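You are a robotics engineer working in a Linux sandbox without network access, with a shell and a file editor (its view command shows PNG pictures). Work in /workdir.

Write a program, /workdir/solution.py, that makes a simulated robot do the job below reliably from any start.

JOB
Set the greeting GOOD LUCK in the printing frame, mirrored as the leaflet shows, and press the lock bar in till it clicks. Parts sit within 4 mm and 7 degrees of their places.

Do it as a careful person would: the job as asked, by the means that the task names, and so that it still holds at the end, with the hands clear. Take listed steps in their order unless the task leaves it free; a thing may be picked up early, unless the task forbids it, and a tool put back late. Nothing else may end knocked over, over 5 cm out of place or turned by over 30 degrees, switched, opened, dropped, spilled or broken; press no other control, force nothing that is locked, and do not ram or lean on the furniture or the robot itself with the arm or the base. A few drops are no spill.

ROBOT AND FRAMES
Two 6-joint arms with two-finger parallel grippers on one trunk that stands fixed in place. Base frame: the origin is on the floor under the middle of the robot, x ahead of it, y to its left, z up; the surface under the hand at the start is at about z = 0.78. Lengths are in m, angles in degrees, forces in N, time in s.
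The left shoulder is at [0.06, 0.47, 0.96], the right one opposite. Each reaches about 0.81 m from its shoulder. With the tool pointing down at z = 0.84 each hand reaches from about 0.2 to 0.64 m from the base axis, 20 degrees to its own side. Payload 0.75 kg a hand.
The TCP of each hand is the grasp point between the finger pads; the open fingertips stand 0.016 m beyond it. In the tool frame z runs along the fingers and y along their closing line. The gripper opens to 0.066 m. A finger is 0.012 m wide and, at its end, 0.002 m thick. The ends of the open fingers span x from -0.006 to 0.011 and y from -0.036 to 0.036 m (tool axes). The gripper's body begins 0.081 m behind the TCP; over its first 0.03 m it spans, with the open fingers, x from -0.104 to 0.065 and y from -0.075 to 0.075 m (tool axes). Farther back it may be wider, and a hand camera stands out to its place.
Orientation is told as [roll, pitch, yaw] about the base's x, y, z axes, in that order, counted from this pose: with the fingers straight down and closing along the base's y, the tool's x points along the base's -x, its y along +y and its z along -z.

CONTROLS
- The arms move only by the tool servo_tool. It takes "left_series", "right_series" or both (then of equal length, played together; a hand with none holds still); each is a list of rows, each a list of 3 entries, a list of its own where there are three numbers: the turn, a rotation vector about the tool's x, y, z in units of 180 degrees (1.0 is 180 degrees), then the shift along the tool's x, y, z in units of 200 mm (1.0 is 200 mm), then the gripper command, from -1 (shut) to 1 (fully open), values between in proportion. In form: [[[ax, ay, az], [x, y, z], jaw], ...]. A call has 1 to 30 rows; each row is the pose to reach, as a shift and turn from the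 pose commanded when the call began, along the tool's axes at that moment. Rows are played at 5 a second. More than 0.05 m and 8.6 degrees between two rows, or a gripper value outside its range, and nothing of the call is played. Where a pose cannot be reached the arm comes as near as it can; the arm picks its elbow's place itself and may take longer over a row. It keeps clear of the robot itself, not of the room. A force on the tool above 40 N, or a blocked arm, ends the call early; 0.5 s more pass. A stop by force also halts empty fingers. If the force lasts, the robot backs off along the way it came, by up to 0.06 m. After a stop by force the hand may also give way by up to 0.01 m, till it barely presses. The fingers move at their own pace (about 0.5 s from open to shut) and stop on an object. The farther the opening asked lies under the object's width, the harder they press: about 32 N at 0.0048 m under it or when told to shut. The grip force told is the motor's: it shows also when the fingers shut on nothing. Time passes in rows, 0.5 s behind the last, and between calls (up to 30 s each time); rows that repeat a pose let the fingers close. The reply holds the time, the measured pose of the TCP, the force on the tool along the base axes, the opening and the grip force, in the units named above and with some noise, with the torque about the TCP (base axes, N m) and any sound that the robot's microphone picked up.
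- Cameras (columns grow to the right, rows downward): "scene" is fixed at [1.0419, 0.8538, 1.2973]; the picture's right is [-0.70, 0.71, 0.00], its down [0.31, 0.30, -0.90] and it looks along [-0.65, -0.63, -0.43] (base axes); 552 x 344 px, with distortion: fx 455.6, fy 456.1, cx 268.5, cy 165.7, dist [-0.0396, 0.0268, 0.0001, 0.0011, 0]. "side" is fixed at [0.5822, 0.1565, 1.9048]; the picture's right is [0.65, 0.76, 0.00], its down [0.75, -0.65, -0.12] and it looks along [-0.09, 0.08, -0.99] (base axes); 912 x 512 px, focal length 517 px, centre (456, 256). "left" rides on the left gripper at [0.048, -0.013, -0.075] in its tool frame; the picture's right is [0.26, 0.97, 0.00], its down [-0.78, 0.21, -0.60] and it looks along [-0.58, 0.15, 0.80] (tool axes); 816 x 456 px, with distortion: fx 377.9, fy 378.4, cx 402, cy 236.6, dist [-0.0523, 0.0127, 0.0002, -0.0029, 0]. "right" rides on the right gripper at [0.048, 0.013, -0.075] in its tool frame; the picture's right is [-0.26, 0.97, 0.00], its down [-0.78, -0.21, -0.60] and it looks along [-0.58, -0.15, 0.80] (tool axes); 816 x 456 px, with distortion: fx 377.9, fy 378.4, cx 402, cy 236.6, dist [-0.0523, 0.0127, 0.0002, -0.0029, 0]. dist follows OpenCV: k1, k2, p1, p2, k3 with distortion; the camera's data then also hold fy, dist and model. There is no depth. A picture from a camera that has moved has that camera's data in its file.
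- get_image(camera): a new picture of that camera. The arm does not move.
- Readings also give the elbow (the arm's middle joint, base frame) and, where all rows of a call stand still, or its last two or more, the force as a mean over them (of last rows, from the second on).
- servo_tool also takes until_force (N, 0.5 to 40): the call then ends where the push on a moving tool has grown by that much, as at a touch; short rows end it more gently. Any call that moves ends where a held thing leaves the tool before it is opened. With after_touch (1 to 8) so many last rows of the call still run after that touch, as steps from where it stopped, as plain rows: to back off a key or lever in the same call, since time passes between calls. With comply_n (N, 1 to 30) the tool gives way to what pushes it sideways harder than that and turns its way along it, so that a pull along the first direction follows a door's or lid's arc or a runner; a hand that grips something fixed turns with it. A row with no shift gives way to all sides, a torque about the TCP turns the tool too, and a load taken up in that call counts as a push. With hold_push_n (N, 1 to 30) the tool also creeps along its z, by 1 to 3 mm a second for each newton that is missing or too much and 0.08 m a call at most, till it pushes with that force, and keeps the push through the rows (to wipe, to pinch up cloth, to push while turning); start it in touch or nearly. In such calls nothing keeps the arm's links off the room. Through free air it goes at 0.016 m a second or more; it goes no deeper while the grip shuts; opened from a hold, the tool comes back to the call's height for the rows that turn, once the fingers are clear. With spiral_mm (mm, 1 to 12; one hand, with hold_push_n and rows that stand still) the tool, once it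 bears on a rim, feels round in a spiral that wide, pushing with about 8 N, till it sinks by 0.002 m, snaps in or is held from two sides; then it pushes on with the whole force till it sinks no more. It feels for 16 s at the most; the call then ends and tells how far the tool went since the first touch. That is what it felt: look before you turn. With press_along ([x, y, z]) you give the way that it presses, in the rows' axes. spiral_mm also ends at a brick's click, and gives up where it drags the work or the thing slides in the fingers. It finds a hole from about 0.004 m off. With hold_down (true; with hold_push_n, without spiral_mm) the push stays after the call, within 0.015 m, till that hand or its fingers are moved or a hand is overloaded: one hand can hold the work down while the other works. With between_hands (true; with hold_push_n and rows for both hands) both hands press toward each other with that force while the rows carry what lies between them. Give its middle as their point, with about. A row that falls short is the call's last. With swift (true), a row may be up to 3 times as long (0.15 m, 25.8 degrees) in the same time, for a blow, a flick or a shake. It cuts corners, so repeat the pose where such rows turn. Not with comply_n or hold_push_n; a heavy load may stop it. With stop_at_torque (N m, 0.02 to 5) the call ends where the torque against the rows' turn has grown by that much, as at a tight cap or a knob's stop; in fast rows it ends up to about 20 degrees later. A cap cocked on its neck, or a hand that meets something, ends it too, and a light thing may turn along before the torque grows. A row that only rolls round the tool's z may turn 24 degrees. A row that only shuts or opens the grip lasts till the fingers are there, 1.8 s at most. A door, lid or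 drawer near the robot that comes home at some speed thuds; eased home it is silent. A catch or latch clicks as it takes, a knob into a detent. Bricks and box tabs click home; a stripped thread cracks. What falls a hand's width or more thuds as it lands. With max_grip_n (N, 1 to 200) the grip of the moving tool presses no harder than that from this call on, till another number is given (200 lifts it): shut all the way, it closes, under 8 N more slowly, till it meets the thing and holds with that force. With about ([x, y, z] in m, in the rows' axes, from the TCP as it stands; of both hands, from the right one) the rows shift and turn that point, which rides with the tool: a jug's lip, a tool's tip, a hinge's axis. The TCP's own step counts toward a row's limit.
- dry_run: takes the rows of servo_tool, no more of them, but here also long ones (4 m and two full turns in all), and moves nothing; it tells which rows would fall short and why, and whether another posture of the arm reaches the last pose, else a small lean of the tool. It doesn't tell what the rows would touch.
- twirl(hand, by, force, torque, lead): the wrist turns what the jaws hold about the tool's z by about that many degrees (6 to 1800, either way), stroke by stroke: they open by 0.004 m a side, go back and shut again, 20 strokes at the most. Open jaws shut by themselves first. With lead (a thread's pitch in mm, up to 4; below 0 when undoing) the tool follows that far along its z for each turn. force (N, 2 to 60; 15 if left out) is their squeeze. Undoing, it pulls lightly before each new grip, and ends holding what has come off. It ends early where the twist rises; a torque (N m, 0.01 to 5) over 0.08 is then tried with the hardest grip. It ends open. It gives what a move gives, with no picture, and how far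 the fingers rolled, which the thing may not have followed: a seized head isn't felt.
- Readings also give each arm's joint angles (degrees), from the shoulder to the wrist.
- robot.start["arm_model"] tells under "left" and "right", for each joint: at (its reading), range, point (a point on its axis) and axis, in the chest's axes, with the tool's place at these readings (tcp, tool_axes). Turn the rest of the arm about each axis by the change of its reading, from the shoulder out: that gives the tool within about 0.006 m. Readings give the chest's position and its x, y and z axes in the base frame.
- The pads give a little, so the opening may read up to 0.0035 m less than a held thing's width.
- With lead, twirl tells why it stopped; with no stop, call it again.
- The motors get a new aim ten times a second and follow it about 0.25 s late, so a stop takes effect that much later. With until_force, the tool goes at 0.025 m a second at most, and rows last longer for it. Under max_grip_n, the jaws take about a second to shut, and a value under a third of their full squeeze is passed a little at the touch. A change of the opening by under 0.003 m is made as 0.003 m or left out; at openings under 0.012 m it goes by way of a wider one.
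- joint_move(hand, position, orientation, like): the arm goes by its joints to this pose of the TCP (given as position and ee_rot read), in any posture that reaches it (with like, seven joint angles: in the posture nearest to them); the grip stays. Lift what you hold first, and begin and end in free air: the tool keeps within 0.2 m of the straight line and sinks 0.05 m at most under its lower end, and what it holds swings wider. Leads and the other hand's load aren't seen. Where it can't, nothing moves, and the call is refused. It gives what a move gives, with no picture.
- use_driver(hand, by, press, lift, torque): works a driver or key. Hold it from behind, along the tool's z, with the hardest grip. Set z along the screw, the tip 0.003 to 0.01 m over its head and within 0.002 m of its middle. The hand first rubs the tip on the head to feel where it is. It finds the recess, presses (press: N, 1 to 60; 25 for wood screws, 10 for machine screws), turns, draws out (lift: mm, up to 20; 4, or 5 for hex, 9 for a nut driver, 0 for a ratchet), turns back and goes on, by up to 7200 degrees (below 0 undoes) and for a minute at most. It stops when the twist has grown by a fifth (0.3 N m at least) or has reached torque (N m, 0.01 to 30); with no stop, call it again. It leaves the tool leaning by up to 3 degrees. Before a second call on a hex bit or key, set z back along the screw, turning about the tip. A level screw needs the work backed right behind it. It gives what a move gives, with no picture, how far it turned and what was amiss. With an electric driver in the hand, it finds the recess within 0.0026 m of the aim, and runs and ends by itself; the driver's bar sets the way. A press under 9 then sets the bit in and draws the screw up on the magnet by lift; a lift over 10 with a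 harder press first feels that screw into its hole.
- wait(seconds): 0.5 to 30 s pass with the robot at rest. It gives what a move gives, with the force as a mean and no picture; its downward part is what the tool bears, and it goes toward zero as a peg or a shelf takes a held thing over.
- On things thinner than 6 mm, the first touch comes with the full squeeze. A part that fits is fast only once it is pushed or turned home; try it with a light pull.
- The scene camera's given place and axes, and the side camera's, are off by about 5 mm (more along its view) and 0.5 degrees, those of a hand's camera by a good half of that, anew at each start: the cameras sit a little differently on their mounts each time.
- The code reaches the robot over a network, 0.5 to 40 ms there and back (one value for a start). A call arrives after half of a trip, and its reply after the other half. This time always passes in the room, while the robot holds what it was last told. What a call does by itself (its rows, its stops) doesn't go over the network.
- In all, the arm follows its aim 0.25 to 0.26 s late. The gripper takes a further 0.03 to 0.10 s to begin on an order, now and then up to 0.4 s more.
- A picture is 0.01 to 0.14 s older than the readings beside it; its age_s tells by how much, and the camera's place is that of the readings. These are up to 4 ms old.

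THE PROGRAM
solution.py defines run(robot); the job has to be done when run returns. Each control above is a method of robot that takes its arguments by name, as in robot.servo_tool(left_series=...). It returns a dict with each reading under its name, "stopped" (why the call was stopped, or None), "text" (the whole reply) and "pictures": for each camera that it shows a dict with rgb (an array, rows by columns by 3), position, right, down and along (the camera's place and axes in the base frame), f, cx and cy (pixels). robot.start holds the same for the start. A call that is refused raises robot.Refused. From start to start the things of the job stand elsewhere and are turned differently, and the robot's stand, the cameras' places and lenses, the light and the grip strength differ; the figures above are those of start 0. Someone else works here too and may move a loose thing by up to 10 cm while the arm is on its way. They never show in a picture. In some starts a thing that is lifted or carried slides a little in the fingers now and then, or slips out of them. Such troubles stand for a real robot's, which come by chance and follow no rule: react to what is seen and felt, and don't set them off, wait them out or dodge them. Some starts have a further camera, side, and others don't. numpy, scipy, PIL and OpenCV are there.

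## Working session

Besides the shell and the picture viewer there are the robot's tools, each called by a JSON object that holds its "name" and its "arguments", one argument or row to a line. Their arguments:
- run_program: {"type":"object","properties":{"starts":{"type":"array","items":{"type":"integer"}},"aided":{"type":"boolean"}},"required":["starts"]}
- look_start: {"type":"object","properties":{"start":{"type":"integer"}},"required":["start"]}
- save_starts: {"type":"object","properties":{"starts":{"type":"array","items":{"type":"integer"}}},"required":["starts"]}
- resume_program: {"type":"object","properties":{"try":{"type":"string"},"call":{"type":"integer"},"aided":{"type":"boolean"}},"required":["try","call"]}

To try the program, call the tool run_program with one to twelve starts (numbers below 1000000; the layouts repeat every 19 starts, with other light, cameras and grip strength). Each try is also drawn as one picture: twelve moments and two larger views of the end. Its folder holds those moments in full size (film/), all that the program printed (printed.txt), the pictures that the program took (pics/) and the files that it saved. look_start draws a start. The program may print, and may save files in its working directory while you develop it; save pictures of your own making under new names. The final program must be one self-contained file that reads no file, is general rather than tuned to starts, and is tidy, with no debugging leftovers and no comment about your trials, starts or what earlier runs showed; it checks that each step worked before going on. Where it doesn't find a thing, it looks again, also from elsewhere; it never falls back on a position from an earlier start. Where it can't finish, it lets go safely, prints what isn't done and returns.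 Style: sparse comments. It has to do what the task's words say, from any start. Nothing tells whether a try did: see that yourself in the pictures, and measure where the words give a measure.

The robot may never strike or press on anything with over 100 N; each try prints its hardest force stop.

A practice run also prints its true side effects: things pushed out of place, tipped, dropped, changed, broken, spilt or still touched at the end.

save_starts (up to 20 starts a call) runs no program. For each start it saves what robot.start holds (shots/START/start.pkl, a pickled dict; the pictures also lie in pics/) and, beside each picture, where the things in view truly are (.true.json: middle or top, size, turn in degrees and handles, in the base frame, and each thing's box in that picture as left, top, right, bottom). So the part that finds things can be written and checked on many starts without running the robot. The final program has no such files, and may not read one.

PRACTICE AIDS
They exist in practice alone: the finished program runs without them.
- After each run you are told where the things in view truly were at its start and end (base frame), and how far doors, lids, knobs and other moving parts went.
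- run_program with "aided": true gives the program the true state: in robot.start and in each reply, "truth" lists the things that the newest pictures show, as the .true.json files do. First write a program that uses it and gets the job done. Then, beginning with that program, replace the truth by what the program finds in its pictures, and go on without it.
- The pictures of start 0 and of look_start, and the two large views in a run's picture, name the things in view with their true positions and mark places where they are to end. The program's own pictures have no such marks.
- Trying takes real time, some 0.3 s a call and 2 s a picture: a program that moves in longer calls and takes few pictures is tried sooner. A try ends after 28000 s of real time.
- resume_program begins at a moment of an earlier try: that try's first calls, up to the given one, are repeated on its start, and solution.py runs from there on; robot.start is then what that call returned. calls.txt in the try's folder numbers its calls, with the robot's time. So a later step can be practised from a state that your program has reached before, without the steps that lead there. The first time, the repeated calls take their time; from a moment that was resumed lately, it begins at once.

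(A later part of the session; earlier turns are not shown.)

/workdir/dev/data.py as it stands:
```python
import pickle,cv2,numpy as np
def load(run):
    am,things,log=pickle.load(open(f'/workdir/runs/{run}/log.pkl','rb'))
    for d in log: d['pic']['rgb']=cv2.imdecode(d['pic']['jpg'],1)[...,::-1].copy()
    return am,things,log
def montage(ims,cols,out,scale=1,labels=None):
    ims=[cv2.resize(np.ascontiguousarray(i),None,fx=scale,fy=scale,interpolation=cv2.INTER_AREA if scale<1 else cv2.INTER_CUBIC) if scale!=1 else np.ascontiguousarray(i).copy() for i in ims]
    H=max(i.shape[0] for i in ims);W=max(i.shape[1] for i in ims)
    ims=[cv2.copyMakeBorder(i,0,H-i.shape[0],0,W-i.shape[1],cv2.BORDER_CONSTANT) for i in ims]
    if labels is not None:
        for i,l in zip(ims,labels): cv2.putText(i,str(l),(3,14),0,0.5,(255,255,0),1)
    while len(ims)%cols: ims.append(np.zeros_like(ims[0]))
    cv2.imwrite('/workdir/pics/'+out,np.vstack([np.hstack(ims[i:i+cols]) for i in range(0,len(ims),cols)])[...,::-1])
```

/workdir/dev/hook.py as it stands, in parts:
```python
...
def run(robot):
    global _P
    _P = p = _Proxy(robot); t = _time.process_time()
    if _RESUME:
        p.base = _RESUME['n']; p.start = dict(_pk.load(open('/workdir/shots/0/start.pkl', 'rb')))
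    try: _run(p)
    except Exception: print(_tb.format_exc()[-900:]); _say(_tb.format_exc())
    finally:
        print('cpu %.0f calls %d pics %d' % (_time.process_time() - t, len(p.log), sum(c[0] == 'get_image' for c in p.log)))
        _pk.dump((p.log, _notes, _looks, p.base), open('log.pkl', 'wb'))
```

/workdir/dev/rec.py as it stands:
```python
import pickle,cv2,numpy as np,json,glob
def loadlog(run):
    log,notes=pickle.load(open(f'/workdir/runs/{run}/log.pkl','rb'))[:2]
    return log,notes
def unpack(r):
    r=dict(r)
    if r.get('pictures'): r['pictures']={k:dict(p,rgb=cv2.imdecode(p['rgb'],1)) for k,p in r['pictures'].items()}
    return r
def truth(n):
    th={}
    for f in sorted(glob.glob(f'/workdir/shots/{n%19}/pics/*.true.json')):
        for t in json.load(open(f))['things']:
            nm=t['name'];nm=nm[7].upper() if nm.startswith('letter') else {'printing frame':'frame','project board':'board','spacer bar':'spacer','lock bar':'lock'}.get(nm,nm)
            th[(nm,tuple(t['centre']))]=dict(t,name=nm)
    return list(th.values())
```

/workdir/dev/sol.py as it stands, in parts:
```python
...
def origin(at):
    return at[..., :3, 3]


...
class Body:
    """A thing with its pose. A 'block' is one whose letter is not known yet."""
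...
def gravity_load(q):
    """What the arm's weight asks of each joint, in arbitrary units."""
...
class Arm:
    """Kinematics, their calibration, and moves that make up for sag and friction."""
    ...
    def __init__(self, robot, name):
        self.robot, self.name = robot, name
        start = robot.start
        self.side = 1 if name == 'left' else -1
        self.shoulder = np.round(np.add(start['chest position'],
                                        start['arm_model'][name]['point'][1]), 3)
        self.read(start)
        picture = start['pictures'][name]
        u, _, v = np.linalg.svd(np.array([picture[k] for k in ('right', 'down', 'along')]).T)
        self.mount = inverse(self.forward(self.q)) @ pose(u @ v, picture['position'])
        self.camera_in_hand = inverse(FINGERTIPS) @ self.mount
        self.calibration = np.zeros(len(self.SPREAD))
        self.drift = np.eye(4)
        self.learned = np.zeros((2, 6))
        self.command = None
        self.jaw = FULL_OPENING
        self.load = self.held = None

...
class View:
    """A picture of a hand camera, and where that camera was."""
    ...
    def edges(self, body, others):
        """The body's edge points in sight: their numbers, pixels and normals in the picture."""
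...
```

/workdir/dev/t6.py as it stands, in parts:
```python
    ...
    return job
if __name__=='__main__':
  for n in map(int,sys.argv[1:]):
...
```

```bash
cd /workdir/runs/010_start11; head -150 trace.txt | cut -c1-230
```

```text
  62   120 stock 37s 26 board(348,90,5 T0) frame(432,120,15 T0) spacer(278,153,18 T0) lock(267,-164,18 T90) D(363,-83,21 T0) O(361,-148,21 T1) K(454,-62,21 T1) U(329,185,21 T1) P(411,-125,21 T1) T(355,242,21 T1) G(363,-2,21 T1) Q(
  62   120 STEP
  62   120 plan 0.1s G left axis 1 lean 1 -> 1 [363.1  -2.5 800.7] -> [425.5 165.5 805. ] SLOT
  64   154   look 0.3s drift [-0.8  0.2 -0.1 -0.  -0.1  0.1] | G [-0.1 -0.2 -0.5  1.3 -0.4  0.5] s0.98/85
  65   156    settle 13 in 1 [ 0.2 -0.7  0.   0.  -0.2 -0.2] F [-6.  9.  0.]
  66   157    settle 18 in 1 [ 0.4 -0.3  1.2 -0.1 -0.2  0.1] F [ 1. -2.  2.]
  67   158    grip 0.0 -> 24.2 F 33
  71   167   look 0.3s drift [-0.2 -0.  -0.4 -0.   0.  -0. ] | frame [ 0.2 -0.7 -0.4 -0.3 -0.   0.2] s0.94/174 | held [-0.4  0.  -0.1  0.   0.3 -0.8] s0.92/76 | slot [-4.2 -1.8 36.5  0.3 -0.1  0.7]
  72   169    settle 10 in 1 [ 0.   0.3 -0.3  0.3 -0.2  0.1] F [ 0. -1.  2.]
  73   171    settle 13 in 1 [0.3 0.4 0.6 0.  0.3 0. ] F [ 1. -1.  2.]
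  75   172   look 0.3s drift [-0.2  0.  -0.7 -0.   0.  -0. ] | held [ 0.1 -0.  -0.2 -0.2 -0.  -0.5] s0.91/69 | slot [-2.3 -1.9  0.6  0.   0.3  0.8]
  77   175    settle 4 in 2 [-0.3 -1.8  0.  -0.4 -0.4 -0.2] F [ 8. -8. -3.]
  78   176    grip 29.3 -> 29.2 F 0
  80   178    grip 66.0 -> 66.0 F 0
  81   178   look 0.4s drift [-0.3  0.1 -0.4 -0.2  0.1  0.2] | G [0.1 0.7 0.4 0.2 0.1 0.7] s0.98/83 | slot [-0.9 -0.3  0.2 -0.1  0.2  0.5]
  81   178 STEP
  81   178 plan 7.0s O right axis 1 lean 1 -> 1 [ 360.7 -147.7  800.7] -> [296.2   0.8 799.6] stage
  84   198   look 0.4s drift [ 1.3 -0.7 -0.7  0.2  0.1  0. ] | O [-0.2  0.1 -0.3  1.3  0.6  0.1] s1.00/93
  85   199    settle 14 in 1 [-0.2 -0.4 -0.1  0.   0.1  0.1] F [0. 0. 3.]
  88   203    settle 18 in 3 [-0.9 -0.5 -0.7 -0.2  0.   0.1] F [-3. -4. -1.]
  89   204    grip 0.0 -> 24.2 F 33
  92   209   look 0.3s drift [-0.2 -0.7 -0.2  0.2 -0.1 -0.1] | held [ 0.1 -0.1 -0.8  0.2 -0.3  0.1] s0.91/76
  93   211    settle 26 in 1 [-0.7 -0.9 -0.4 -0.   0.1  0. ] F [-1. -2.  2.]
  94   212    settle 7 in 1 [-0.7  0.3  0.8  0.1 -0.1  0.1] F [-0.  0.  4.]
  95   213    grip 33.4 -> 33.2 F 0
  97   216    grip 66.0 -> 66.0 F 0
  98   216   look 0.3s drift [-0.1 -1.5 -0.3  0.3 -0.1 -0.1] | O [ 0.4 -0.5 -0.3  0.6  0.5 -0.2] s0.99/93
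  98   216 STEP
  98   216 plan 0.1s O left axis 1 lean 1 -> 1 [295.9   0.6 800.6] -> [413.3 146.3 805. ] SLOT
 103   231   look 0.2s drift [-0.8  0.7 -0.4  0.   0.2 -0. ] | O [ 0.1  0.4 -0.5 -0.5  0.2  0.3] s0.99/85
 106   235    settle 15 in 3 [-0.1  1.6 -1.  -0.1  0.2  0.1] F [-2.  6.  0.]
 109   239    settle 17 in 3 [-0.4 -0.1 -1.1  0.1  0.  -0.1] F [ 3. -8. -2.]
 110   240    grip 0.0 -> 24.2 F 33
 114   251   look 0.3s drift [ 0.9  0.3 -0.1 -0.1  0.   0.1] | frame [-2.8 -3.6 -0.3 -0.9 -0.9 -0.1] s0.94/78 | held [-0.4 -0.  -0.8 -0.2 -0.3 -0.3] s0.93/76 | slot [ 2.7 -5.4 37.2  1.4 -0.6  0.1]
 116   254    settle 13 in 2 [-0.8  0.1 -0.9  0.2  0.2 -0. ] F [ 5. -5. -2.]
 119   257    settle 12 in 3 [ 0.9 -0.1  1.   0.   0.   0. ] F [ 1. -1. -5.]
 121   259   look 0.3s drift [ 1.2  0.4 -0.2 -0.   0.1  0.1] | held [-0.   0.   0.2  0.1  0.2 -0.2] s0.93/76 | slot [-2.9 -3.4  1.2 -0.4  0.1  0.1]
 123   262    settle 5 in 2 [ 1.3 -0.   0.7 -0.2 -0.3 -0.2] F [-4.  4.  4.]
 124   263    grip 29.4 -> 29.3 F 1
 126   266    grip 66.0 -> 66.0 F 0
 127   266   look 0.4s drift [ 1.3  0.3 -0.2 -0.   0.2  0.1] | O [-0.1 -0.1  1.1  1.2  0.8 -0.4] s0.99/81 | slot [ 1.  -0.4  0.8  0.5 -0.6 -0.3]
 127   266 STEP
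 127   266 plan 0.1s O left axis 1 lean 1 -> 1 [308.5 291.6 800.5] -> [397.6 123.  804.9] SLOT
 129   272   look 0.4s drift [-0.  -0.  -0.2  0.   0.2  0.1] | O [-0.  -0.1 -0.1 -0.5 -0.5 -0.6] s1.00/87
 130   273    settle 14 in 1 [ 0.5  1.  -1.3 -0.   0.1  0. ] F [ 0. -1.  2.]
 131   275    settle 17 in 1 [ 0.5 -0.2  0.3  0.2 -0.1 -0.1] F [1. 0. 2.]
 132   276    grip 0.0 -> 24.2 F 33
 135   283   look 0.4s drift [ 1.2  0.3 -0.2 -0.1  0.   0.1] | frame [ 3.1  4.6 -0.3  0.5 -0.1  0.1] s0.89/97 | held [-0.2 -0.1  0.1  0.1 -0.4 -0.5] s0.95/76 | slot [-4.7 -1.9 37.  -0.1  0.2  0.2]
 138   287    settle 11 in 3 [-0.8 -0.1 -0.6  0.1  0.1  0.1] F [-7.  5.  0.]
 141   291    settle 12 in 3 [-0.5  0.7 -0.7  0.1  0.2 -0.3] F [ 2. -4. -3.]
 143   293   look 0.4s drift [ 0.6  0.5 -0.4  0.  -0.1  0.2] | held [-0.1  0.2  0.3 -0.7  0.3 -0.1] s0.96/76 | slot [-2.5 -4.   0.3  0.3  0.3 -0.2]
 145   296    settle 5 in 2 [-0.1 -1.   0.4 -0.1 -0.1  0.2] F [ 8. -8. -3.]
 146   297    grip 29.3 -> 29.2 F 0
 148   299    grip 66.0 -> 66.0 F 0
 149   299   look 0.4s drift [ 1.1  0.4  0.  -0.   0.1  0.1] | O [ 0.3 -0.5  0.3  0.2  0.3 -0.8] s1.00/81 | slot [-0.6 -0.5  0.5  0.3 -0.3 -0.5]
 149   299 STEP
 149   299 plan 0.1s G left axis 1 lean 1 -> 1 [422.5 160.1 805.2] -> [425.8 165.7 804.7] SLOT
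 152   307   look 0.4s drift [-0.1  0.2 -0.5 -0.   0.1 -0. ] | G [ 3.2  4.6  0.1 -2.8  0.5 -0.5] s0.96/78 | slot [-0.6 -0.5  0.5 -0.7  1.6  0.5]
 153   309    settle 16 in 1 [-0.9 -0.   0.1  0.3  0.2  0.1] F [ 0. -1.  3.]
 156   313    settle 18 in 3 [ 2.2 -0.9 -0.2 -0.1 -0.3 -0. ] F [-3.  2.  2.]
 157   314    grip 0.0 -> 24.4 F 33
 160   317   look 0.4s drift [-0.2  0.3 -0.4 -0.   0.1  0. ] | frame [ 0.1  0.1 -0.2 -0.2 -0.1  0.1] s0.98/169 | held [-0.3 -0.  -0.3  0.6 -0.9 -1.3] s0.92/76 | slot [-2.4 -1.4 37.5  0.2  0.9  1.2]
 163   321    settle 11 in 3 [0.9 0.5 0.7 0.1 0.3 0. ] F [-5.  5.  1.]
 166   324    settle 14 in 3 [-2.3  0.4 -1.5  0.3  0.2 -0.2] F [-5.  5. -0.]
 168   326   look 0.3s drift [-0.1  0.4 -0.6 -0.   0.1  0. ] | held [ 0.2 -0.1 -0.3  0.2  0.1 -0.9] s0.95/62 | slot [-0.3 -2.6  0.7 -0.1 -0.   0.6]
 170   329    settle 3 in 2 [ 0.9 -1.1  1.6 -0.3 -0.5 -0. ] F [ 6. -7. -2.]
 171   330    grip 29.4 -> 29.3 F 0
 173   332    grip 66.0 -> 66.0 F 0
 174   332   look 0.3s drift [-0.2  0.  -0.5 -0.1  0.1  0.1] | G [-0.  -0.7  0.5  0.5  1.3  0.2] s0.99/82 | slot [-0.5 -1.3  0.4  0.5  0.3  0.1]
 174   332 STEP
 174   332 plan 0.1s D right axis 1 lean 30 -> 30 [363.2 -83.5 800.7] -> [388.3 108.7 804.8] SLOT
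 177   342   look 0.3s drift [-0.6 -0.7 -0.3  0.1  0.1 -0.1] | D [ 0.6  0.1 -0.4  0.3 -1.2  0.7] s0.80/99
 179   345    settle 12 in 2 [ 1.   0.7  0.   0.1 -0.  -0.1] F [ 3.  5. -5.]
 182   349    settle 18 in 3 [ 1.  -0.3  0.   0.1  0.1 -0. ] F [ 3.  6. -4.]
 183   350    grip 0.0 -> 24.2 F 33
 186   354   look 0.5s drift [ 0.1 -2.  -0.3  0.2  0.1  0.1] | frame [ 0.4  0.2 -0.  -0.2  0.1 -0.1] s0.98/160 | held [ 0.   0.1 -1.5  0.   7.8  0.5] s0.76/80 | slot [-7.5 -3.4 38.8  0.5  7.4 -0.3]
 189   358    settle 13 in 3 [ 0.1  0.5  0.8 -0.1  0.1 -0. ] F [ 5. 11. -4.]
 192   362    settle 14 in 3 [ 0.8 -0.9 -0.6  0.1  0.2 -0.3] F [1. 1. 3.]
 193   362   look 0.4s drift [-0.2 -2.8 -0.2  0.2  0.1  0.1] | held [ 0.   0.  -0.   0.3  0.2  0.1] s0.80/81 | slot [-4.9 -3.3 12.9 -0.1  0.3 -0.8]
 196   365    settle 5 in 3 [-0.2  0.   0.2 -0.1 -0.2  0. ] F [-4. -5.  2.]
 198   367   look 0.3s drift [-0.3 -3.8 -0.5  0.2  0.2  0. ] | held [ 0.1 -0.  -0.1  0.1  0.1 -0.3] s0.71/70 | slot [-1.9 -2.9  2.3  0.1  0.1  0.8]
 200   370    settle 4 in 2 [ 1.1 -0.7 -0.9 -0.2 -0.  -0. ] F [ 5.  8. -4.]
 201   370    grip 29.4 -> 29.3 F 0
 203   373    grip 66.0 -> 66.0 F 0
 204   373   look 0.5s drift [ 0.2 -5.9  0.8  0.2  0.3  0.3] | D [-1.9  0.2  0.7  0.   0.5 -2.3] s0.99/70 | slot [-0.6  0.  -0.2 -1.3  0.3 -2. ]
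 204   373 STEP
 204   373 plan 0.1s spacer left axis 1 lean 2 -> 2 [277.3 153.4 797.9] -> [424.2 125.1 802.9] SLOT
 207   383   look 0.3s drift [-1.2 -0.1 -0.5  0.1 -0.1  0.1] | spacer [ 0.5 -0.8 -0.9  2.2 -3.2  0. ] s1.00/32
 209   386    settle 12 in 2 [ 0.3  0.5 -1.6  0.3 -0.2 -0.1] F [-1.  3.  2.]
 212   390    settle 16 in 3 [-0.1  1.5  0.1  0.2 -0.1 -0.1] F [ 4. -4. -3.]
 213   391    grip 0.0 -> 14.9 F 33
 216   399   look 0.3s drift [ 1.  -2.3 -0.1 -0.2  0.1  0.1] | frame [-1.5  1.2 -1.1 -0.1 -0.5 -2. ] s0.94/69 | held [ 1.3 -0.3 -1.7  0.8 -0.9 -0.1] s1.00/39 | slot [ -4.9 -17.   39.9  -0.6  -0.3   2.1]
 219   402    settle 14 in 3 [-0.2 -0.2 -0.1 -0.1  0.   0. ] F [-7.  6. -0.]
 220   404    settle 13 in 1 [-0.1  0.4  0.  -0.1  0.  -0. ] F [ 2. -1.  2.]
 221   404   look 0.3s drift [ 1.3 -2.5 -0.5 -0.2  0.2  0.1] | held [ 0.9 -0.1 -0.4 -0.3 -0.7  0.2] s1.00/38 | slot [ -2.6 -13.9  13.    1.2  -0.8  -0.2]
 225   408    settle 3 in 4 [-1.1 -0.3 -0.2 -0.2 -0.  -0.2] F [-2.  2.  1.]
 227   410   look 0.3s drift [ 1.1 -2.5 -0.4 -0.3  0.2  0.2] | held [ 0.4 -0.  -0.2 -0.6 -0.2  0. ] s0.95/37 | slot [ -1.6 -13.7   2.1   0.4  -0.2  -0.2]
 228   411    grip 19.8 -> 19.7 F 0
 230   414    grip 66.0 -> 65.9 F 0
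 231   414   look 0.5s drift [ 1.2 -2.7 -0.1 -0.3  0.2  0.1] | spacer [ 0.2  2.  -0.1 -0.4 -0.8  0.3] s0.95/75 | slot [  0.5 -12.8  -0.1  -0.3  -0.5   0.1]
 233   416   look 0.5s drift [ 0.9 -2.2 -0.3 -0.1  0.1  0. ] | frame [-0.2  0.7  0.3 -0.  -0.1 -0.1] s0.92/106
 236   420    settle 13 in 3 [ 0.3 -0.6  0.5 -0.2  0.   0. ] F [ 5. -5. -2.]
 239   424    settle 18 in 3 [-1.   0.6 -1.1  0.1  0.4 -0.3] F [ 6. -5. -2.]
 240   425    grip 49.2 -> 49.0 F 0
 241   426    settle 1 in 1 [-0.1  0.   0.9 -0.1 -0.1  0.3] F [ 5. -5. -2.]
 242   427    grip 40.7 -> 42.0 F 4
 243   427    grip 49.2 -> 49.0 F 0
 245   430    grip 66.0 -> 66.0 F 0
 246   430   look 0.4s drift [ 1.3 -2.  -0.4 -0.1  0.2  0. ] | spacer [ 1.2  0.3 -0.1 -0.1  0.6  0.2] s0.67/27 | slot [ 0.7 -1.   0.1  0.4  0.5  0.2]
 246   430 STEP
 246   430 plan 0.1s L left axis 1 lean 8 -> 8 [320.4 332.4 800.5] -> [460.5 144.1 804.5] SLOT
 248   434   look 0.3s drift [ 0.7  0.2  0.4 -0.   0.2  0.1] | L [ 0.3  0.5 -0.5  0.7 -0.9 -0.2] s0.96/64
 249   436    settle 13 in 1 [ 0.5  0.4 -1.1 -0.   0.2 -0. ] F [ 1. -1.  3.]
 250   438    settle 17 in 1 [-0.1 -0.9  0.4  0.1  0.2  0.1] F [ 1. -0.  3.]
 251   438    grip 0.0 -> 24.2 F 32
 254   445   look 0.4s drift [ 0.3 -1.6 -0.2 -0.   0.  -0.1] | frame [ 0.2  0.7 -0.1  0.3  0.5 -0.3] s0.98/127 | held [-0.8  0.4  0.1 -0.4 -0.1 -0.1] s0.93/55 | slot [-4.4 -6.2 37.  -1.1 -0.2  0.5]
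 257   449    settle 11 in 3 [ 0.8  0.5 -0.4  0.4 -0.3  0. ] F [ 8. -6. -2.]
 258   451    settle 12 in 1 [-0.6  0.3 -0.4  0.2 -0.3  0. ] F [ 1. -1.  3.]
 260   453   look 0.4s drift [ 0.  -1.8 -0.5 -0.   0.  -0.1] | held [ 0.1 -0.1 -0.1  0.2  0.4 -0.1] s0.98/47 | slot [-1.8 -2.4  2.3  0.6  0.1 -0.2]
 262   455    settle 4 in 2 [ 0.9 -2.1  2.2 -0.4 -0.4 -0.1] F [ 9. -8. -2.]
 263   456    grip 29.4 -> 29.2 F 0
 265   459    grip 66.0 -> 66.0 F 0
 266   459   look 0.4s drift [ 3.6 -4.9 -0.8  0.  -0.2 -0. ] | L [ 2.8 -1.9 -0.2  0.5  0.2 -0.8] s0.98/56 | slot [-1.4 -6.6  0.5 -0.3 -0.2 -3.4]
 266   459 STEP
 266   459 plan 6.9s L left axis 0 lean 1 -> 1 [464.3 140.7 804.3] -> [298.9 120.7 799.6] stage
 268   470   look 0.2s drift [ 3.3 -3.4  0.2 -0.3 -0.2  0. ] | L [-0.6  1.8  1.3 -0.8 -0.3 -0.1] s0.99/78 | slot [-0.3 -6.4  1.6 -0.   0.6 -3.8]
 270   473    settle 15 in 2 [-0.5  0.2  0.5 -0.   0.2  0.2] F [ 6. -4. -3.]
 271   475    settle 18 in 1 [-0.3  0.5 -0.9  0.2  0.   0.2] F [-0.  1.  2.]
 272   476    grip 0.0 -> 18.2 F 33
 275   481   look 0.4s drift [ 1.  -2.   0.9 -0.2  0.3 -0.3] | held [-0.5  0.2 -0.  -0.2  0.1  0.1] s0.98/55
 277   484    settle 25 in 2 [-0.2  0.4 -0.2  0.4  0.1 -0.2] F [-2.  2.  1.]
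 279   486    settle 7 in 2 [ 0.8 -1.3  1.2 -0.4 -0.   0. ] F [ 2. -5. 11.]
 280   488    grip 27.4 -> 27.4 F 0
 282   490    grip 66.0 -> 66.0 F 0
 283   490   look 0.5s drift [ 1.  -3.2  1.   0.   0.5 -0. ] | L [-0.2 -0.2  0.1 -0.3  0.3  0.4] s0.96/69
 283   490 STEP
 283   490 plan 0.1s L left axis 1 lean 1 -> 1 [299.6 119.2 801.3] -> [456.3 147.8 805.3] SLOT
 285   495   look 0.2s drift [-0.  -0.7  0.7 -0.1 -0.   0.1] | L [-0.6  1.3 -0.2  0.7  0.2 -0. ] s1.00/72
 287   498    settle 14 in 2 [-0.5  0.6 -1.   0.1  0.1 -0. ] F [-3.  5.  1.]
 288   500    settle 17 in 1 [-0.9 -0.3 -0.3 -0.  -0.   0.1] F [-0. -0.  2.]
 289   501    grip 0.0 -> 24.2 F 33
 292   506   look 0.3s drift [ 0.5 -2.2  0.  -0.2 -0.   0. ] | frame [-0.   0.5 -0.  -0.   0.2 -0.1] s0.94/126 | held [-0.2  0.3  0.1 -0.7  0.  -0.1] s1.00/57 | slot [-6.8 -6.8 34.3 -1.  -0.1  0.2]
 295   509    settle 9 in 3 [ 1.5  0.2  0.6 -0.1 -0.2 -0.1] F [ 5. -5. -2.]
 298   513    settle 14 in 3 [ 0.2  1.4 -0.9  0.2  0.1 -0. ] F [-6.  6.  0.]
 300   514   look 0.3s drift [ 0.6 -2.2  0.1 -0.1  0.   0. ] | held [ 0.  -0.  -0.1  0.  -0.1 -0.1] s0.91/57 | slot [-3.7 -4.4  5.2 -0.   0.2 -0.1]
 302   517    settle 6 in 2 [ 0.2 -1.7 -0.4 -0.3 -0.1 -0.1] F [ 3. -4. -5.]
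 303   518    grip 29.4 -> 29.2 F 0
 305   521    grip 66.0 -> 66.0 F 0
 306   521   look 0.5s drift [ 1.1 -2.3  0.1 -0.1  0.  -0. ] | L [ 0.   0.3  0.3  1.   0.7 -0.1] s0.98/57 | slot [-0.8 -0.5  0.6  1.  -0.3 -0.2]
 306   521 STEP
```

View /workdir/runs/010_start11/film.png

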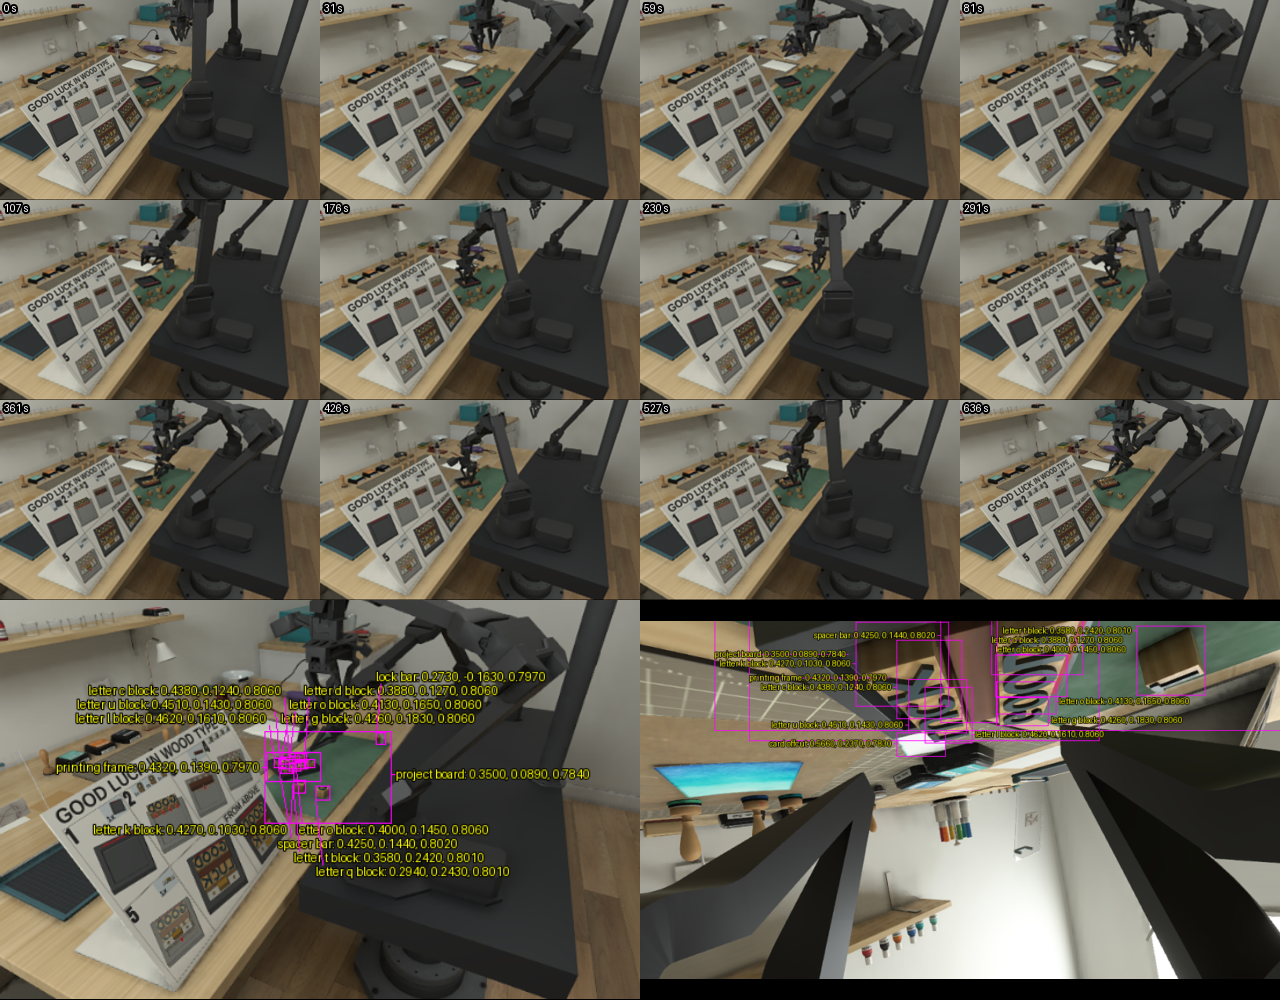

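```bash
cd /workdir/dev; cat > lk.py <<'EOF'
# show looks of a run:  lk.py run n1 n2 ...
import sys,pickle,numpy as np,cv2
from rec import unpack
from data import montage
import sol as S
np.set_printoptions(precision=1,suppress=True,linewidth=200)
class R: pass
def load(run):
    log,notes,looks,base=pickle.load(open(f'/workdir/runs/{run}/log.pkl','rb'))
    return log,notes,{l['n']:l for l in looks},base
_rb=R();_rb.start=pickle.load(open('/workdir/shots/0/start.pkl','rb'))
def bodies(w):
    out=[]
    for name,at,st in w: b=S.Body(name,at,S.FIXED if name=='board' else S.SEEN);b.stretch=st;out.append(b)
    return out
def view(log,base,l):
    a=S.Arm(_rb,l['hand']);a.q,a.opening,a.camera_in_hand=l['q'],l['opening'],l['cih']
    v=S.View(a,unpack(log[l['n']-base][2])['pictures'][l['hand']]);v.at=v.expected=l['at'];return v
def draw(v,B,s=1):
    im=cv2.resize((v.image**.7*255).astype(np.uint8),None,fx=s,fy=s,interpolation=cv2.INTER_CUBIC)
    for b in B:
        for u in v.edges(b,B)[1]: cv2.circle(im,tuple(np.round(((u+.5)*s-.5)*16).astype(int)),20,(255,0,255) if b.name=='frame' else (0,255,255),-1,cv2.LINE_AA,4)
    return im
if __name__=='__main__':
    log,notes,looks,base=load(sys.argv[1]);ims=[]
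    for n in map(int,sys.argv[2:]):
        l=looks[n];ims.append(draw(view(log,base,l),bodies(l['after'])))
        if l['load'] and 'truth' in log[n-base][2]:
            c=S.origin(l['after'][l['load']][1]);t=min(log[n-base][2]['truth'],key=lambda t:np.linalg.norm(t['centre']-c));print(n,t['name'],t.get('tilt'),t.get('yaw'),(t['centre']-c)*1000)
    montage(ims,2 if len(ims)<5 else 3,'m.png',1 if len(ims)<5 else .7,sys.argv[2:])
EOF
export OMP_NUM_THREADS=1; python3 lk.py 010_start11 71 114 135 186 193 216 254 266 300; tail -n +151 ../runs/010_start11/trace.txt | grep -v "grip\|settle" | head -32 | cut -c1-230
```

```text
71 letter g block 0 56.0 [ 1.3 -0.8  0.2]
114 letter o block 1 56.0 [ 1.3 -1.7 -0.2]
135 letter o block 1 -124.0 [ 1.4 -1.5  0.3]
186 letter d block 0 56.0 [ 1.6 -1.   0.4]
193 letter d block 7 56.0 [ 1.3 -0.2  0.1]
216 spacer bar 1 55.0 [ 1.8  2.  -2.3]
254 letter l block 1 53.0 [1.3 1.8 1.8]
300 letter l block 1 55.0 [0.1 2.3 0.5]
 306   521 plan 0.1s U left axis 1 lean 2 -> 1 [329.1 185.6 800.2] -> [444.2 130.3 805.1] SLOT
 308   527   look 0.5s drift [ 0.5 -1.5  1.3 -0.1  0.3  0.1] | U [ 0.6 -1.4 -0.9 -0.3 -1.4 -0.1] s0.90/88
 315   540   look 0.4s drift [ 0.5 -1.4  0.1  0.  -0.1  0.1] | frame [ 0.7  0.2 -0.6  0.4 -0.7  0.1] s0.91/92 | held [ 0.   0.2 -1.9  0.4 -0.8 -0.4] s0.84/76 | slot [-3.3 -4.4 39.7  0.9  1.2  0.7]
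 322   548   look 0.3s drift [ 0.5 -1.3 -0.4  0.  -0.1  0.1] | held [ 0.1  0.   0.4 -0.1  1.1  0.4] s0.90/67 | slot [-4.9 -2.1  5.  -0.2 -1.7 -0.7]
 328   554   look 0.5s drift [ 1.5 -2.1 -0.4  0.   0.2 -0.2] | U [ 2.1 -2.5 -0.3  1.7 -2.4 -0.2] s0.97/76 | slot [-1.1 -3.3 -0.1 -1.  -2.9  0.2]
 328   554 STEP
 328   554 plan 0.1s C left axis 1 lean 1 -> 1 [382.2 318.2 800.6] -> [431.  112.6 804.8] SLOT
 330   557   look 0.3s drift [1.2 1.5 1.2 0.2 0.1 0.1] | C [ 0.9  1.4  1.5 -0.1  0.4  0.1] s0.99/70
 337   567   look 0.4s drift [ 0.4 -0.6 -0.5 -0.  -0.1  0. ] | frame [-0.  -0.3 -0.1  0.5 -0.4  0.3] s0.93/70 | held [-0.8 -0.   0.1 -0.2  0.2 -0.6] s0.98/62 | slot [-3.  -3.9 36.8  0.1  0.5  0.3]
 341   573   look 0.4s drift [ 0.3 -0.6 -0.4 -0.  -0.1 -0. ] | held [ 0.2 -0.1 -0.2  0.   0.4  0.3] s0.98/47 | slot [-2.7 -2.8  2.4  0.3 -0.8 -0.4]
 347   579   look 0.5s drift [ 0.8 -0.7 -0.  -0.   0.1 -0.2] | C [ 0.4 -0.5  0.5  0.3  0.3 -0.2] s1.00/56 | slot [ 0.  -1.   0.6  0.4  0.2 -0.6]
 347   579 STEP
 347   579 plan 0.1s K right axis 1 lean 30 -> 30 [453.8 -61.7 800.6] -> [417.3  94.4 804.8] SLOT
 350   590   look 0.2s drift [-0.9 -0.1 -0.2  0.1 -0.   0.1] | K [ 1.2 -0.1 -0.8 -1.4 -0.9 -0.5] s0.86/94
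 359   603   look 0.5s drift [ 0.3 -2.2 -0.4  0.2  0.1 -0.1] | frame [-0.5  0.2 -0.1 -0.5  0.1 -0.1] s0.97/115 | held [-0.4  0.  -4.3 -0.2  8.6 -0.1] s0.66/76 | slot [-8.  -3.  37.9  0.5  8.2  0.5]
 366   611   look 0.5s drift [ 0.1 -2.1 -0.6  0.1  0.1 -0. ] | held [ 0.2  0.1 -0.3 -0.1  0.3  0.1] s0.72/76 | slot [-3.2 -3.2 16.1  0.   0.4 -0. ]
 372   617   look 0.6s drift [-0.  -3.8 -0.9 -0.  -0.   0. ] | held [-4.5 -0.  -3.4 -0.9 13.7  0.3] s0.59/66 | slot [-0.5 -5.2 10.7  0.7 13.4 -0.2]
 376   622   look 0.6s drift [-0.6 -5.6 -0.2 -0.2 -0.   0. ] | held [ 5.6 -0.1 -2.8  0.1  0.4 -0. ] s0.54/68 | slot [-6.4 -5.2 12.6  0.  -0.2  0.1]
 382   628   look 0.4s drift [ 0.9 -8.2 -1.2 -0.3 -0.  -0.1] | held [-2.9  0.2  4.3  1.  -0.5 -0.2] s0.61/62 | slot [ 4.  -7.1  7.6  0.  -1.6  0. ]
 388   636   look 0.6s drift [ -2.6 -11.   -0.2   0.2   0.3  -0.1] | K [-0.4 -0.4 -0.8  1.3  0.7  0.5] s0.91/78 | slot [ 0.  -5.3  0.2  0.4  0.4 -0.8]
 388   636 STEP
 388   636 Traceback (most recent call last):
  File "solution.py", line 1769, in run
    try: _run(p)
         ~~~~^^^
  File "solution.py", line 1670, in run
    while not job.step():
              ~~~~~~~~^^
  File "solution.py", line 1702, in <lambda>
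    setattr(cls, name, lambda self, *a, **k: f(old, self, *a, **k))
                                             ~^^^^^^^^^^^^^^^^^^^^
  File "solution.py", line 1756, in _
```

View /workdir/pics/m.png

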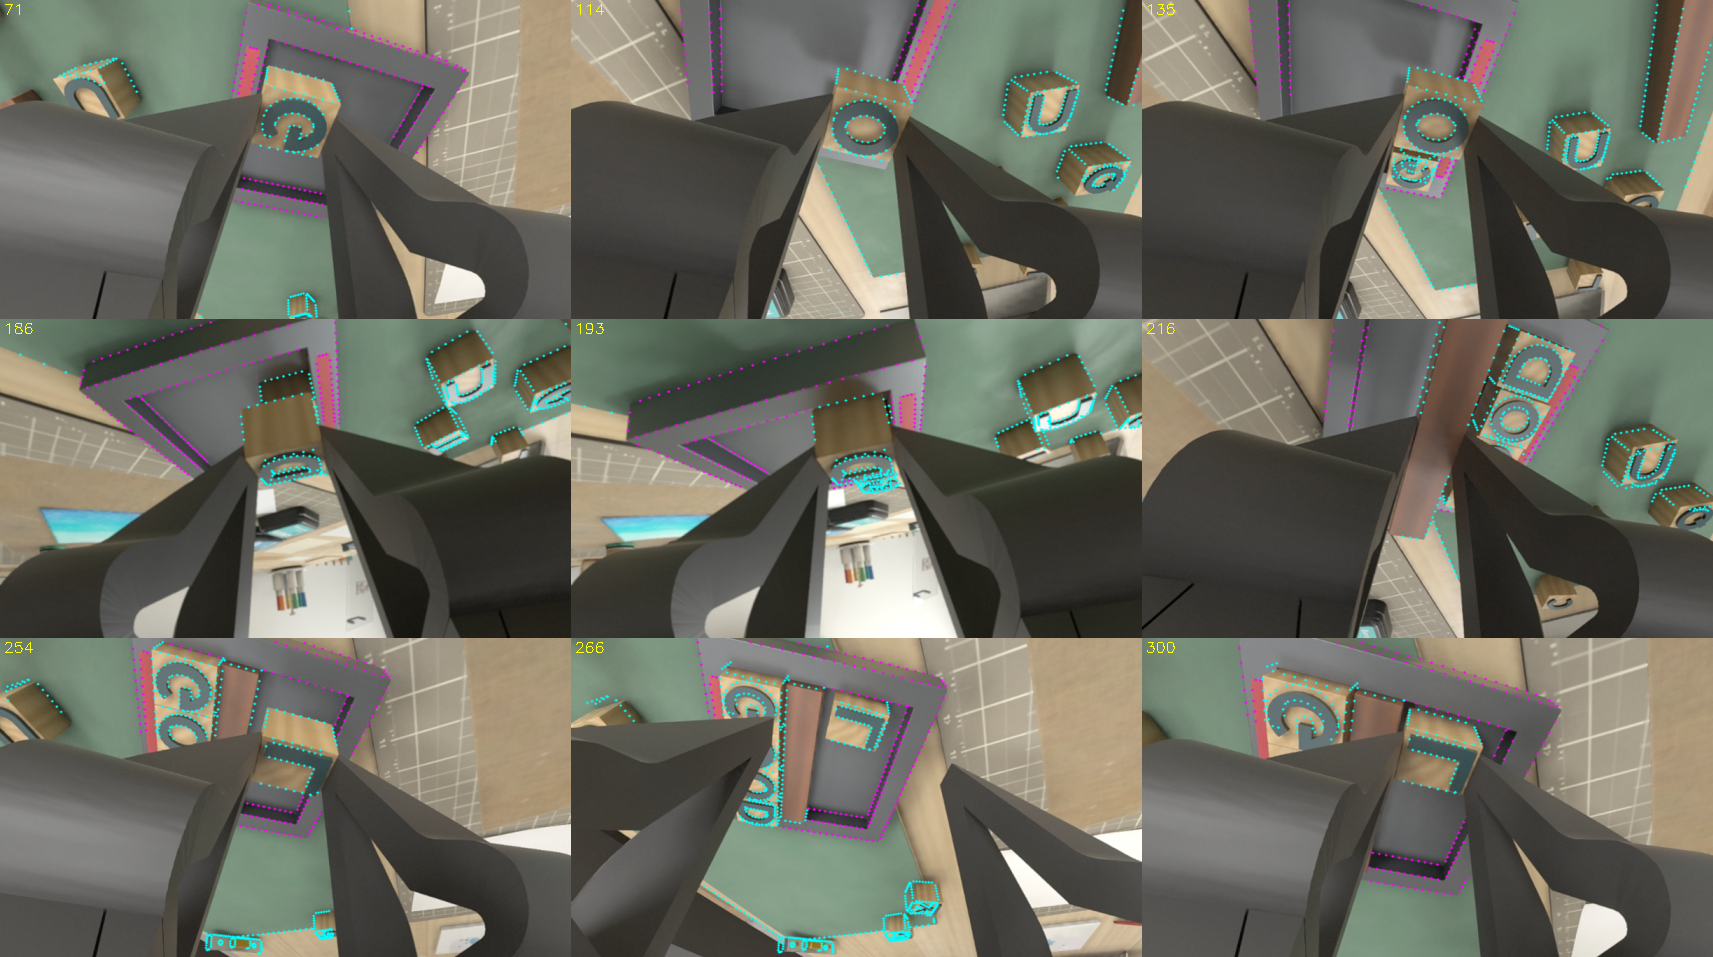

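```bash
cd /workdir/dev; export OMP_NUM_THREADS=1; cat > fr4.py <<'EOF'
from lk import *
np.set_printoptions(precision=2,suppress=True,linewidth=220)
log,notes,looks,base=load(sys.argv[1])
D=np.degrees
for n in notes:
    if int(sys.argv[2])<=n['n']<=int(sys.argv[3]):
        L=S.gravity_load(n['q'])
        print(n['n'],len(n['path']),'dcmd',D(n['cmd']-n['cmd0'])[:5],'dq',D(n['q']-n['q0'])[:5],'lag',D(n['cmd']-n['q']+S.Arm.SAG*L)[:5],'err',D(n['q']-n['path'][-1])[:5])
EOF
python3 fr4.py 010_start11 104 167
```

```text
104 4 dcmd [ 0.58  0.89  2.13 -0.28 -2.95] dq [ 0.53  1.09  1.   -0.31 -2.27] lag [-0.08  0.66  0.86 -0.08 -0.53] err [ 0.41  0.15 -0.21 -0.11  0.2 ]
105 2 dcmd [-0.37 -1.63  0.15  0.27 -0.14] dq [-0.29 -0.37  0.83 -0.04 -0.55] lag [-0.16 -0.61  0.17  0.24 -0.12] err [ 0.12 -0.22  0.62 -0.15 -0.34]
106 2 dcmd [-0.09  1.53 -1.05  0.08  0.53] dq [ 0.02 -0.04  0.06 -0.05 -0.11] lag [-0.27  0.96 -0.94  0.36  0.52] err [ 0.15 -0.26  0.68 -0.2  -0.45]
107 5 dcmd [-0.1   1.67  1.74  0.13 -2.71] dq [-0.12  1.62  0.89  0.47 -2.15] lag [-0.25  1.02 -0.1   0.03 -0.04] err [ 0.02 -0.13  0.68  0.28 -0.22]
108 2 dcmd [ 0.01  0.09 -1.04 -0.4   0.53] dq [-0.05  0.32 -0.83 -0.3   0.65] lag [-0.19  0.79 -0.32 -0.08 -0.15] err [-0.03  0.19 -0.15 -0.02  0.43]
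109 1 dcmd [ 0.04 -1.66  0.83  0.02 -0.38] dq [-0.02 -0.03  0.08  0.05 -0.41] lag [-0.13 -0.84  0.44 -0.11 -0.12] err [-0.05  0.16 -0.07  0.02  0.02]
111 5 dcmd [-0.03 -2.5  -2.58 -0.04  4.65] dq [-0.01 -2.32 -1.72  0.01  4.13] lag [-0.16 -1.01 -0.4  -0.11  0.24] err [ 0.    0.23  0.03 -0.   -0.17]
113 40 dcmd [21.44 -8.89 15.46  0.47 -6.23] dq [21.23 -9.09 14.39  0.32 -5.85] lag [ 0.04 -0.93  0.65  0.04 -0.15] err [ 0.09  0.21 -0.24  0.07  0.04]
115 4 dcmd [-0.84 -0.13  2.75 -0.53 -4.11] dq [-0.71 -0.14  2.84 -0.43 -3.96] lag [-0.09 -0.93  0.55 -0.06 -0.29] err [-0.07  0.22 -0.14 -0.06  0.18]
116 1 dcmd [ 0.29 -0.13  0.1   0.23 -0.12] dq [ 0.   -0.08  0.08  0.11  0.02] lag [ 0.2  -0.99  0.57  0.06 -0.43] err [-0.07  0.14 -0.06  0.05  0.19]
117 4 dcmd [ 0.05  2.83  0.64 -0.17 -1.93] dq [ 0.14  0.83  1.08  0.01 -2.52] lag [ 0.1   1.02  0.12 -0.12  0.16] err [ 0.07 -0.25  0.43  0.07 -0.52]
118 1 dcmd [-0.29  0.17 -0.9  -0.03  0.44] dq [ 0.03  0.37 -0.22 -0.07  0.25] lag [-0.22  0.83 -0.56 -0.09  0.35] err [ 0.11  0.12  0.2   0.01 -0.28]
119 2 dcmd [-0.07 -1.9  -0.14 -0.    0.19] dq [-0.04 -0.07 -0.53 -0.01  0.6 ] lag [-0.25 -1.   -0.16 -0.09 -0.06] err [ 0.07  0.05 -0.33 -0.    0.33]
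120 6 dcmd [-0.05  3.08  1.32 -0.   -2.17] dq [-0.09  1.3   0.38  0.03 -1.68] lag [-0.22  0.79  0.76 -0.12 -0.55] err [-0.01  0.09 -0.43  0.04  0.39]
122 3 dcmd [ 0.62 -2.21  0.71  0.24  0.07] dq [ 0.42 -0.77  1.19 -0.11 -0.55] lag [-0.02 -0.67  0.28  0.23  0.07] err [ 0.13 -0.33  0.27 -0.16 -0.44]
123 2 dcmd [-0.31  1.8  -0.82  0.11  0.42] dq [-0.05  0.18 -0.16  0.21  0.1 ] lag [-0.28  0.95 -0.38  0.13  0.39] err [ 0.08 -0.14  0.11  0.05 -0.34]
125 5 dcmd [-0.06 -4.49 -1.74  0.22  4.73] dq [-0.05 -2.62 -2.06  0.1   5.01] lag [-0.22 -1.1   0.07  0.05 -0.17] err [-0.04  0.34 -0.43  0.09  0.43]
128 24 dcmd [  6.95 -24.7   42.4   -0.63 -15.08] dq [  6.68 -25.56  41.9   -0.62 -15.14] lag [ 0.06 -0.7   0.57  0.05 -0.19] err [-0.04  0.18 -0.25 -0.16  0.04]
130 4 dcmd [-0.01  2.74  1.42  0.24 -3.77] dq [ 0.29  1.61  1.69  0.04 -3.96] lag [-0.23  0.44  0.28  0.26  0.  ] err [ 0.25  0.22  0.03 -0.12 -0.16]
131 5 dcmd [-0.27  2.61  0.86  0.04 -3.53] dq [-0.38  2.6   0.69  0.42 -3.34] lag [-0.13  0.47  0.43 -0.12 -0.19] err [-0.13  0.05 -0.15  0.35  0.15]
133 5 dcmd [-0.05 -5.77 -2.35  0.08  6.76] dq [-0.06 -4.77 -1.49  0.11  6.35] lag [-0.11 -0.56 -0.52 -0.06  0.41] err [-0.05  0.04  0.21  0.07 -0.15]
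134 24 dcmd [ -9.18  27.94 -45.87  -0.33  18.48] dq [ -8.99  26.94 -45.73  -0.36  18.8 ] lag [-0.29  0.92 -0.57 -0.03  0.1 ] err [ 0.14 -0.21  0.21 -0.07  0.16]
136 4 dcmd [ 0.4   0.8   1.5   0.24 -1.56] dq [ 0.19  0.48  1.24  0.02 -1.73] lag [-0.08  1.23 -0.32  0.19  0.27] err [-0.1  -0.52  0.77 -0.17 -0.42]
137 2 dcmd [ 0.05  0.21 -0.82  0.1   0.41] dq [ 0.01  0.55 -0.69  0.16  0.47] lag [-0.04  0.9  -0.45  0.13  0.21] err [-0.09  0.03  0.08 -0.01  0.05]
138 1 dcmd [ 0.06 -0.02 -0.06  0.01 -0.2 ] dq [ 0.02  0.04 -0.1  -0.    0.05] lag [ 0.    0.83 -0.41  0.14 -0.04] err [-0.07  0.07 -0.01 -0.01  0.1 ]
139 4 dcmd [ 0.05  1.09  1.37 -0.01 -1.9 ] dq [ 0.19  0.99  0.75 -0.09 -1.76] lag [-0.13  0.95  0.2   0.22 -0.19] err [ 0.11 -0.06  0.03 -0.09  0.17]
140 1 dcmd [-0.14  0.05 -0.02  0.06 -0.12] dq [-0.02  0.22 -0.03  0.2  -0.06] lag [-0.25  0.77  0.21  0.08 -0.25] err [0.1  0.16 0.   0.11 0.12]
141 2 dcmd [-0.07 -1.71  0.02 -0.3  -0.08] dq [-0.03 -0.08  0.01 -0.23  0.02] lag [-0.29 -0.86  0.22  0.01 -0.36] err [ 0.06  0.08  0.01 -0.12  0.14]
142 6 dcmd [-0.04  2.83  0.6   0.21 -1.93] dq [-0.15  1.18  0.38  0.27 -2.23] lag [-0.18  0.8   0.44 -0.05 -0.06] err [-0.09  0.02 -0.22  0.16 -0.25]
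144 3 dcmd [ 0.13 -2.59  1.69  0.46 -1.08] dq [-0.01 -0.58  1.09  0.28 -0.67] lag [-0.04 -1.21  1.04  0.14 -0.47] err [-0.08  0.38 -0.69 -0.14  0.33]
145 2 dcmd [ 0.05 -0.21  0.21  0.1  -0.21] dq [-0.02 -0.4   0.63  0.17 -0.4 ] lag [ 0.03 -1.03  0.62  0.06 -0.28] err [-0.1  -0.02 -0.05  0.04 -0.07]
147 5 dcmd [-0.04 -2.89 -2.71  0.24  5.01] dq [ 0.05 -2.96 -1.84 -0.09  4.69] lag [-0.05 -0.94 -0.28  0.14  0.12] err [ 0.05 -0.08 -0.13 -0.07  0.11]
151 31 dcmd [3.5  0.08 1.19 0.65 1.31] dq [ 3.43 -0.32  0.97  0.85  1.23] lag [ 0.06 -0.51 -0.07 -0.1   0.23] err [-0.06 -0.52  0.68  0.17 -0.  ]
153 4 dcmd [ 1.77  1.91  2.66 -2.8  -4.79] dq [ 1.71  0.72  1.77 -2.74 -3.79] lag [ 0.12  0.68  0.82 -0.14 -0.77] err [-0.12  0.1  -0.21  0.12  0.47]
154 5 dcmd [ 0.08  1.63  1.01 -0.12 -2.77] dq [ 0.06  1.63  1.08 -0.29 -3.23] lag [ 0.14  0.69  0.74  0.02 -0.3 ] err [-0.06  0.03  0.01 -0.13 -0.21]
155 1 dcmd [ 0.03 -0.02 -0.01  0.17  0.74] dq [0.05 0.   0.28 0.05 0.33] lag [0.12 0.67 0.45 0.15 0.11] err [-0.    0.03  0.29 -0.08  0.12]
156 2 dcmd [ 0.   -0.   -1.14  0.05 -0.59] dq [ 0.04  0.15 -0.58  0.2  -0.36] lag [ 0.08  0.52 -0.1  -0.   -0.13] err [ 0.04  0.18 -0.29  0.12 -0.24]
158 5 dcmd [-0.03 -4.44 -1.83  0.08  4.9 ] dq [ 0.14 -3.06 -1.61 -0.01  4.47] lag [-0.05 -0.89 -0.27  0.09  0.27] err [ 0.14 -0.13  0.06 -0.07 -0.13]
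159 3 dcmd [-0.83  1.86 -1.17  1.47  1.89] dq [-0.99  0.02 -0.75  1.72  1.6 ] lag [ 0.11  0.96 -0.68 -0.17  0.56] err [-0.31 -0.38  0.48  0.19 -0.42]
161 4 dcmd [-0.39  0.49  2.11  1.11 -2.82] dq [-0.26  0.6   1.18  0.86 -2.23] lag [-0.02  0.85  0.24  0.07 -0.03] err [-0.18 -0.27  0.31 -0.06 -0.17]
162 2 dcmd [ 0.29  0.19 -0.76  0.04  0.34] dq [ 0.05  0.28 -0.02 -0.04  0.13] lag [ 0.22  0.76 -0.5   0.16  0.18] err [-0.13  0.02  0.29 -0.1  -0.04]
163 2 dcmd [ 0.09 -0.01 -0.21  0.07  0.03] dq [ 0.29  0.15 -0.74 -0.02  0.58] lag [ 0.03  0.6   0.04  0.25 -0.37] err [ 0.16  0.17 -0.45 -0.12  0.54]
164 4 dcmd [-0.24  1.05  1.44  0.1  -2.09] dq [-0.03  0.88  1.15  0.1  -2.42] lag [-0.18  0.78  0.32  0.25 -0.04] err [ 0.13 -0.12  0.02 -0.04 -0.04]
165 1 dcmd [-0.09  0.08 -0.02  0.03  0.04] dq [-0.02 -0.02  0.38  0.1  -0.15] lag [-0.25  0.88 -0.07  0.17  0.15] err [ 0.11 -0.14  0.4   0.07 -0.19]
166 2 dcmd [-0.07  0.1  -0.52 -0.23  0.13] dq [-0.3   0.18 -0.15  0.08  0.28] lag [-0.02  0.8  -0.45 -0.14  0.  ] err [-0.19  0.04  0.25  0.15  0.09]
167 6 dcmd [ 0.29  1.24  0.9  -0.08 -2.  ] dq [ 0.08  1.24  0.19 -0.04 -1.75] lag [ 0.19  0.8   0.26 -0.18 -0.24] err [-0.12  0.01 -0.15  0.09  0.19]
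```

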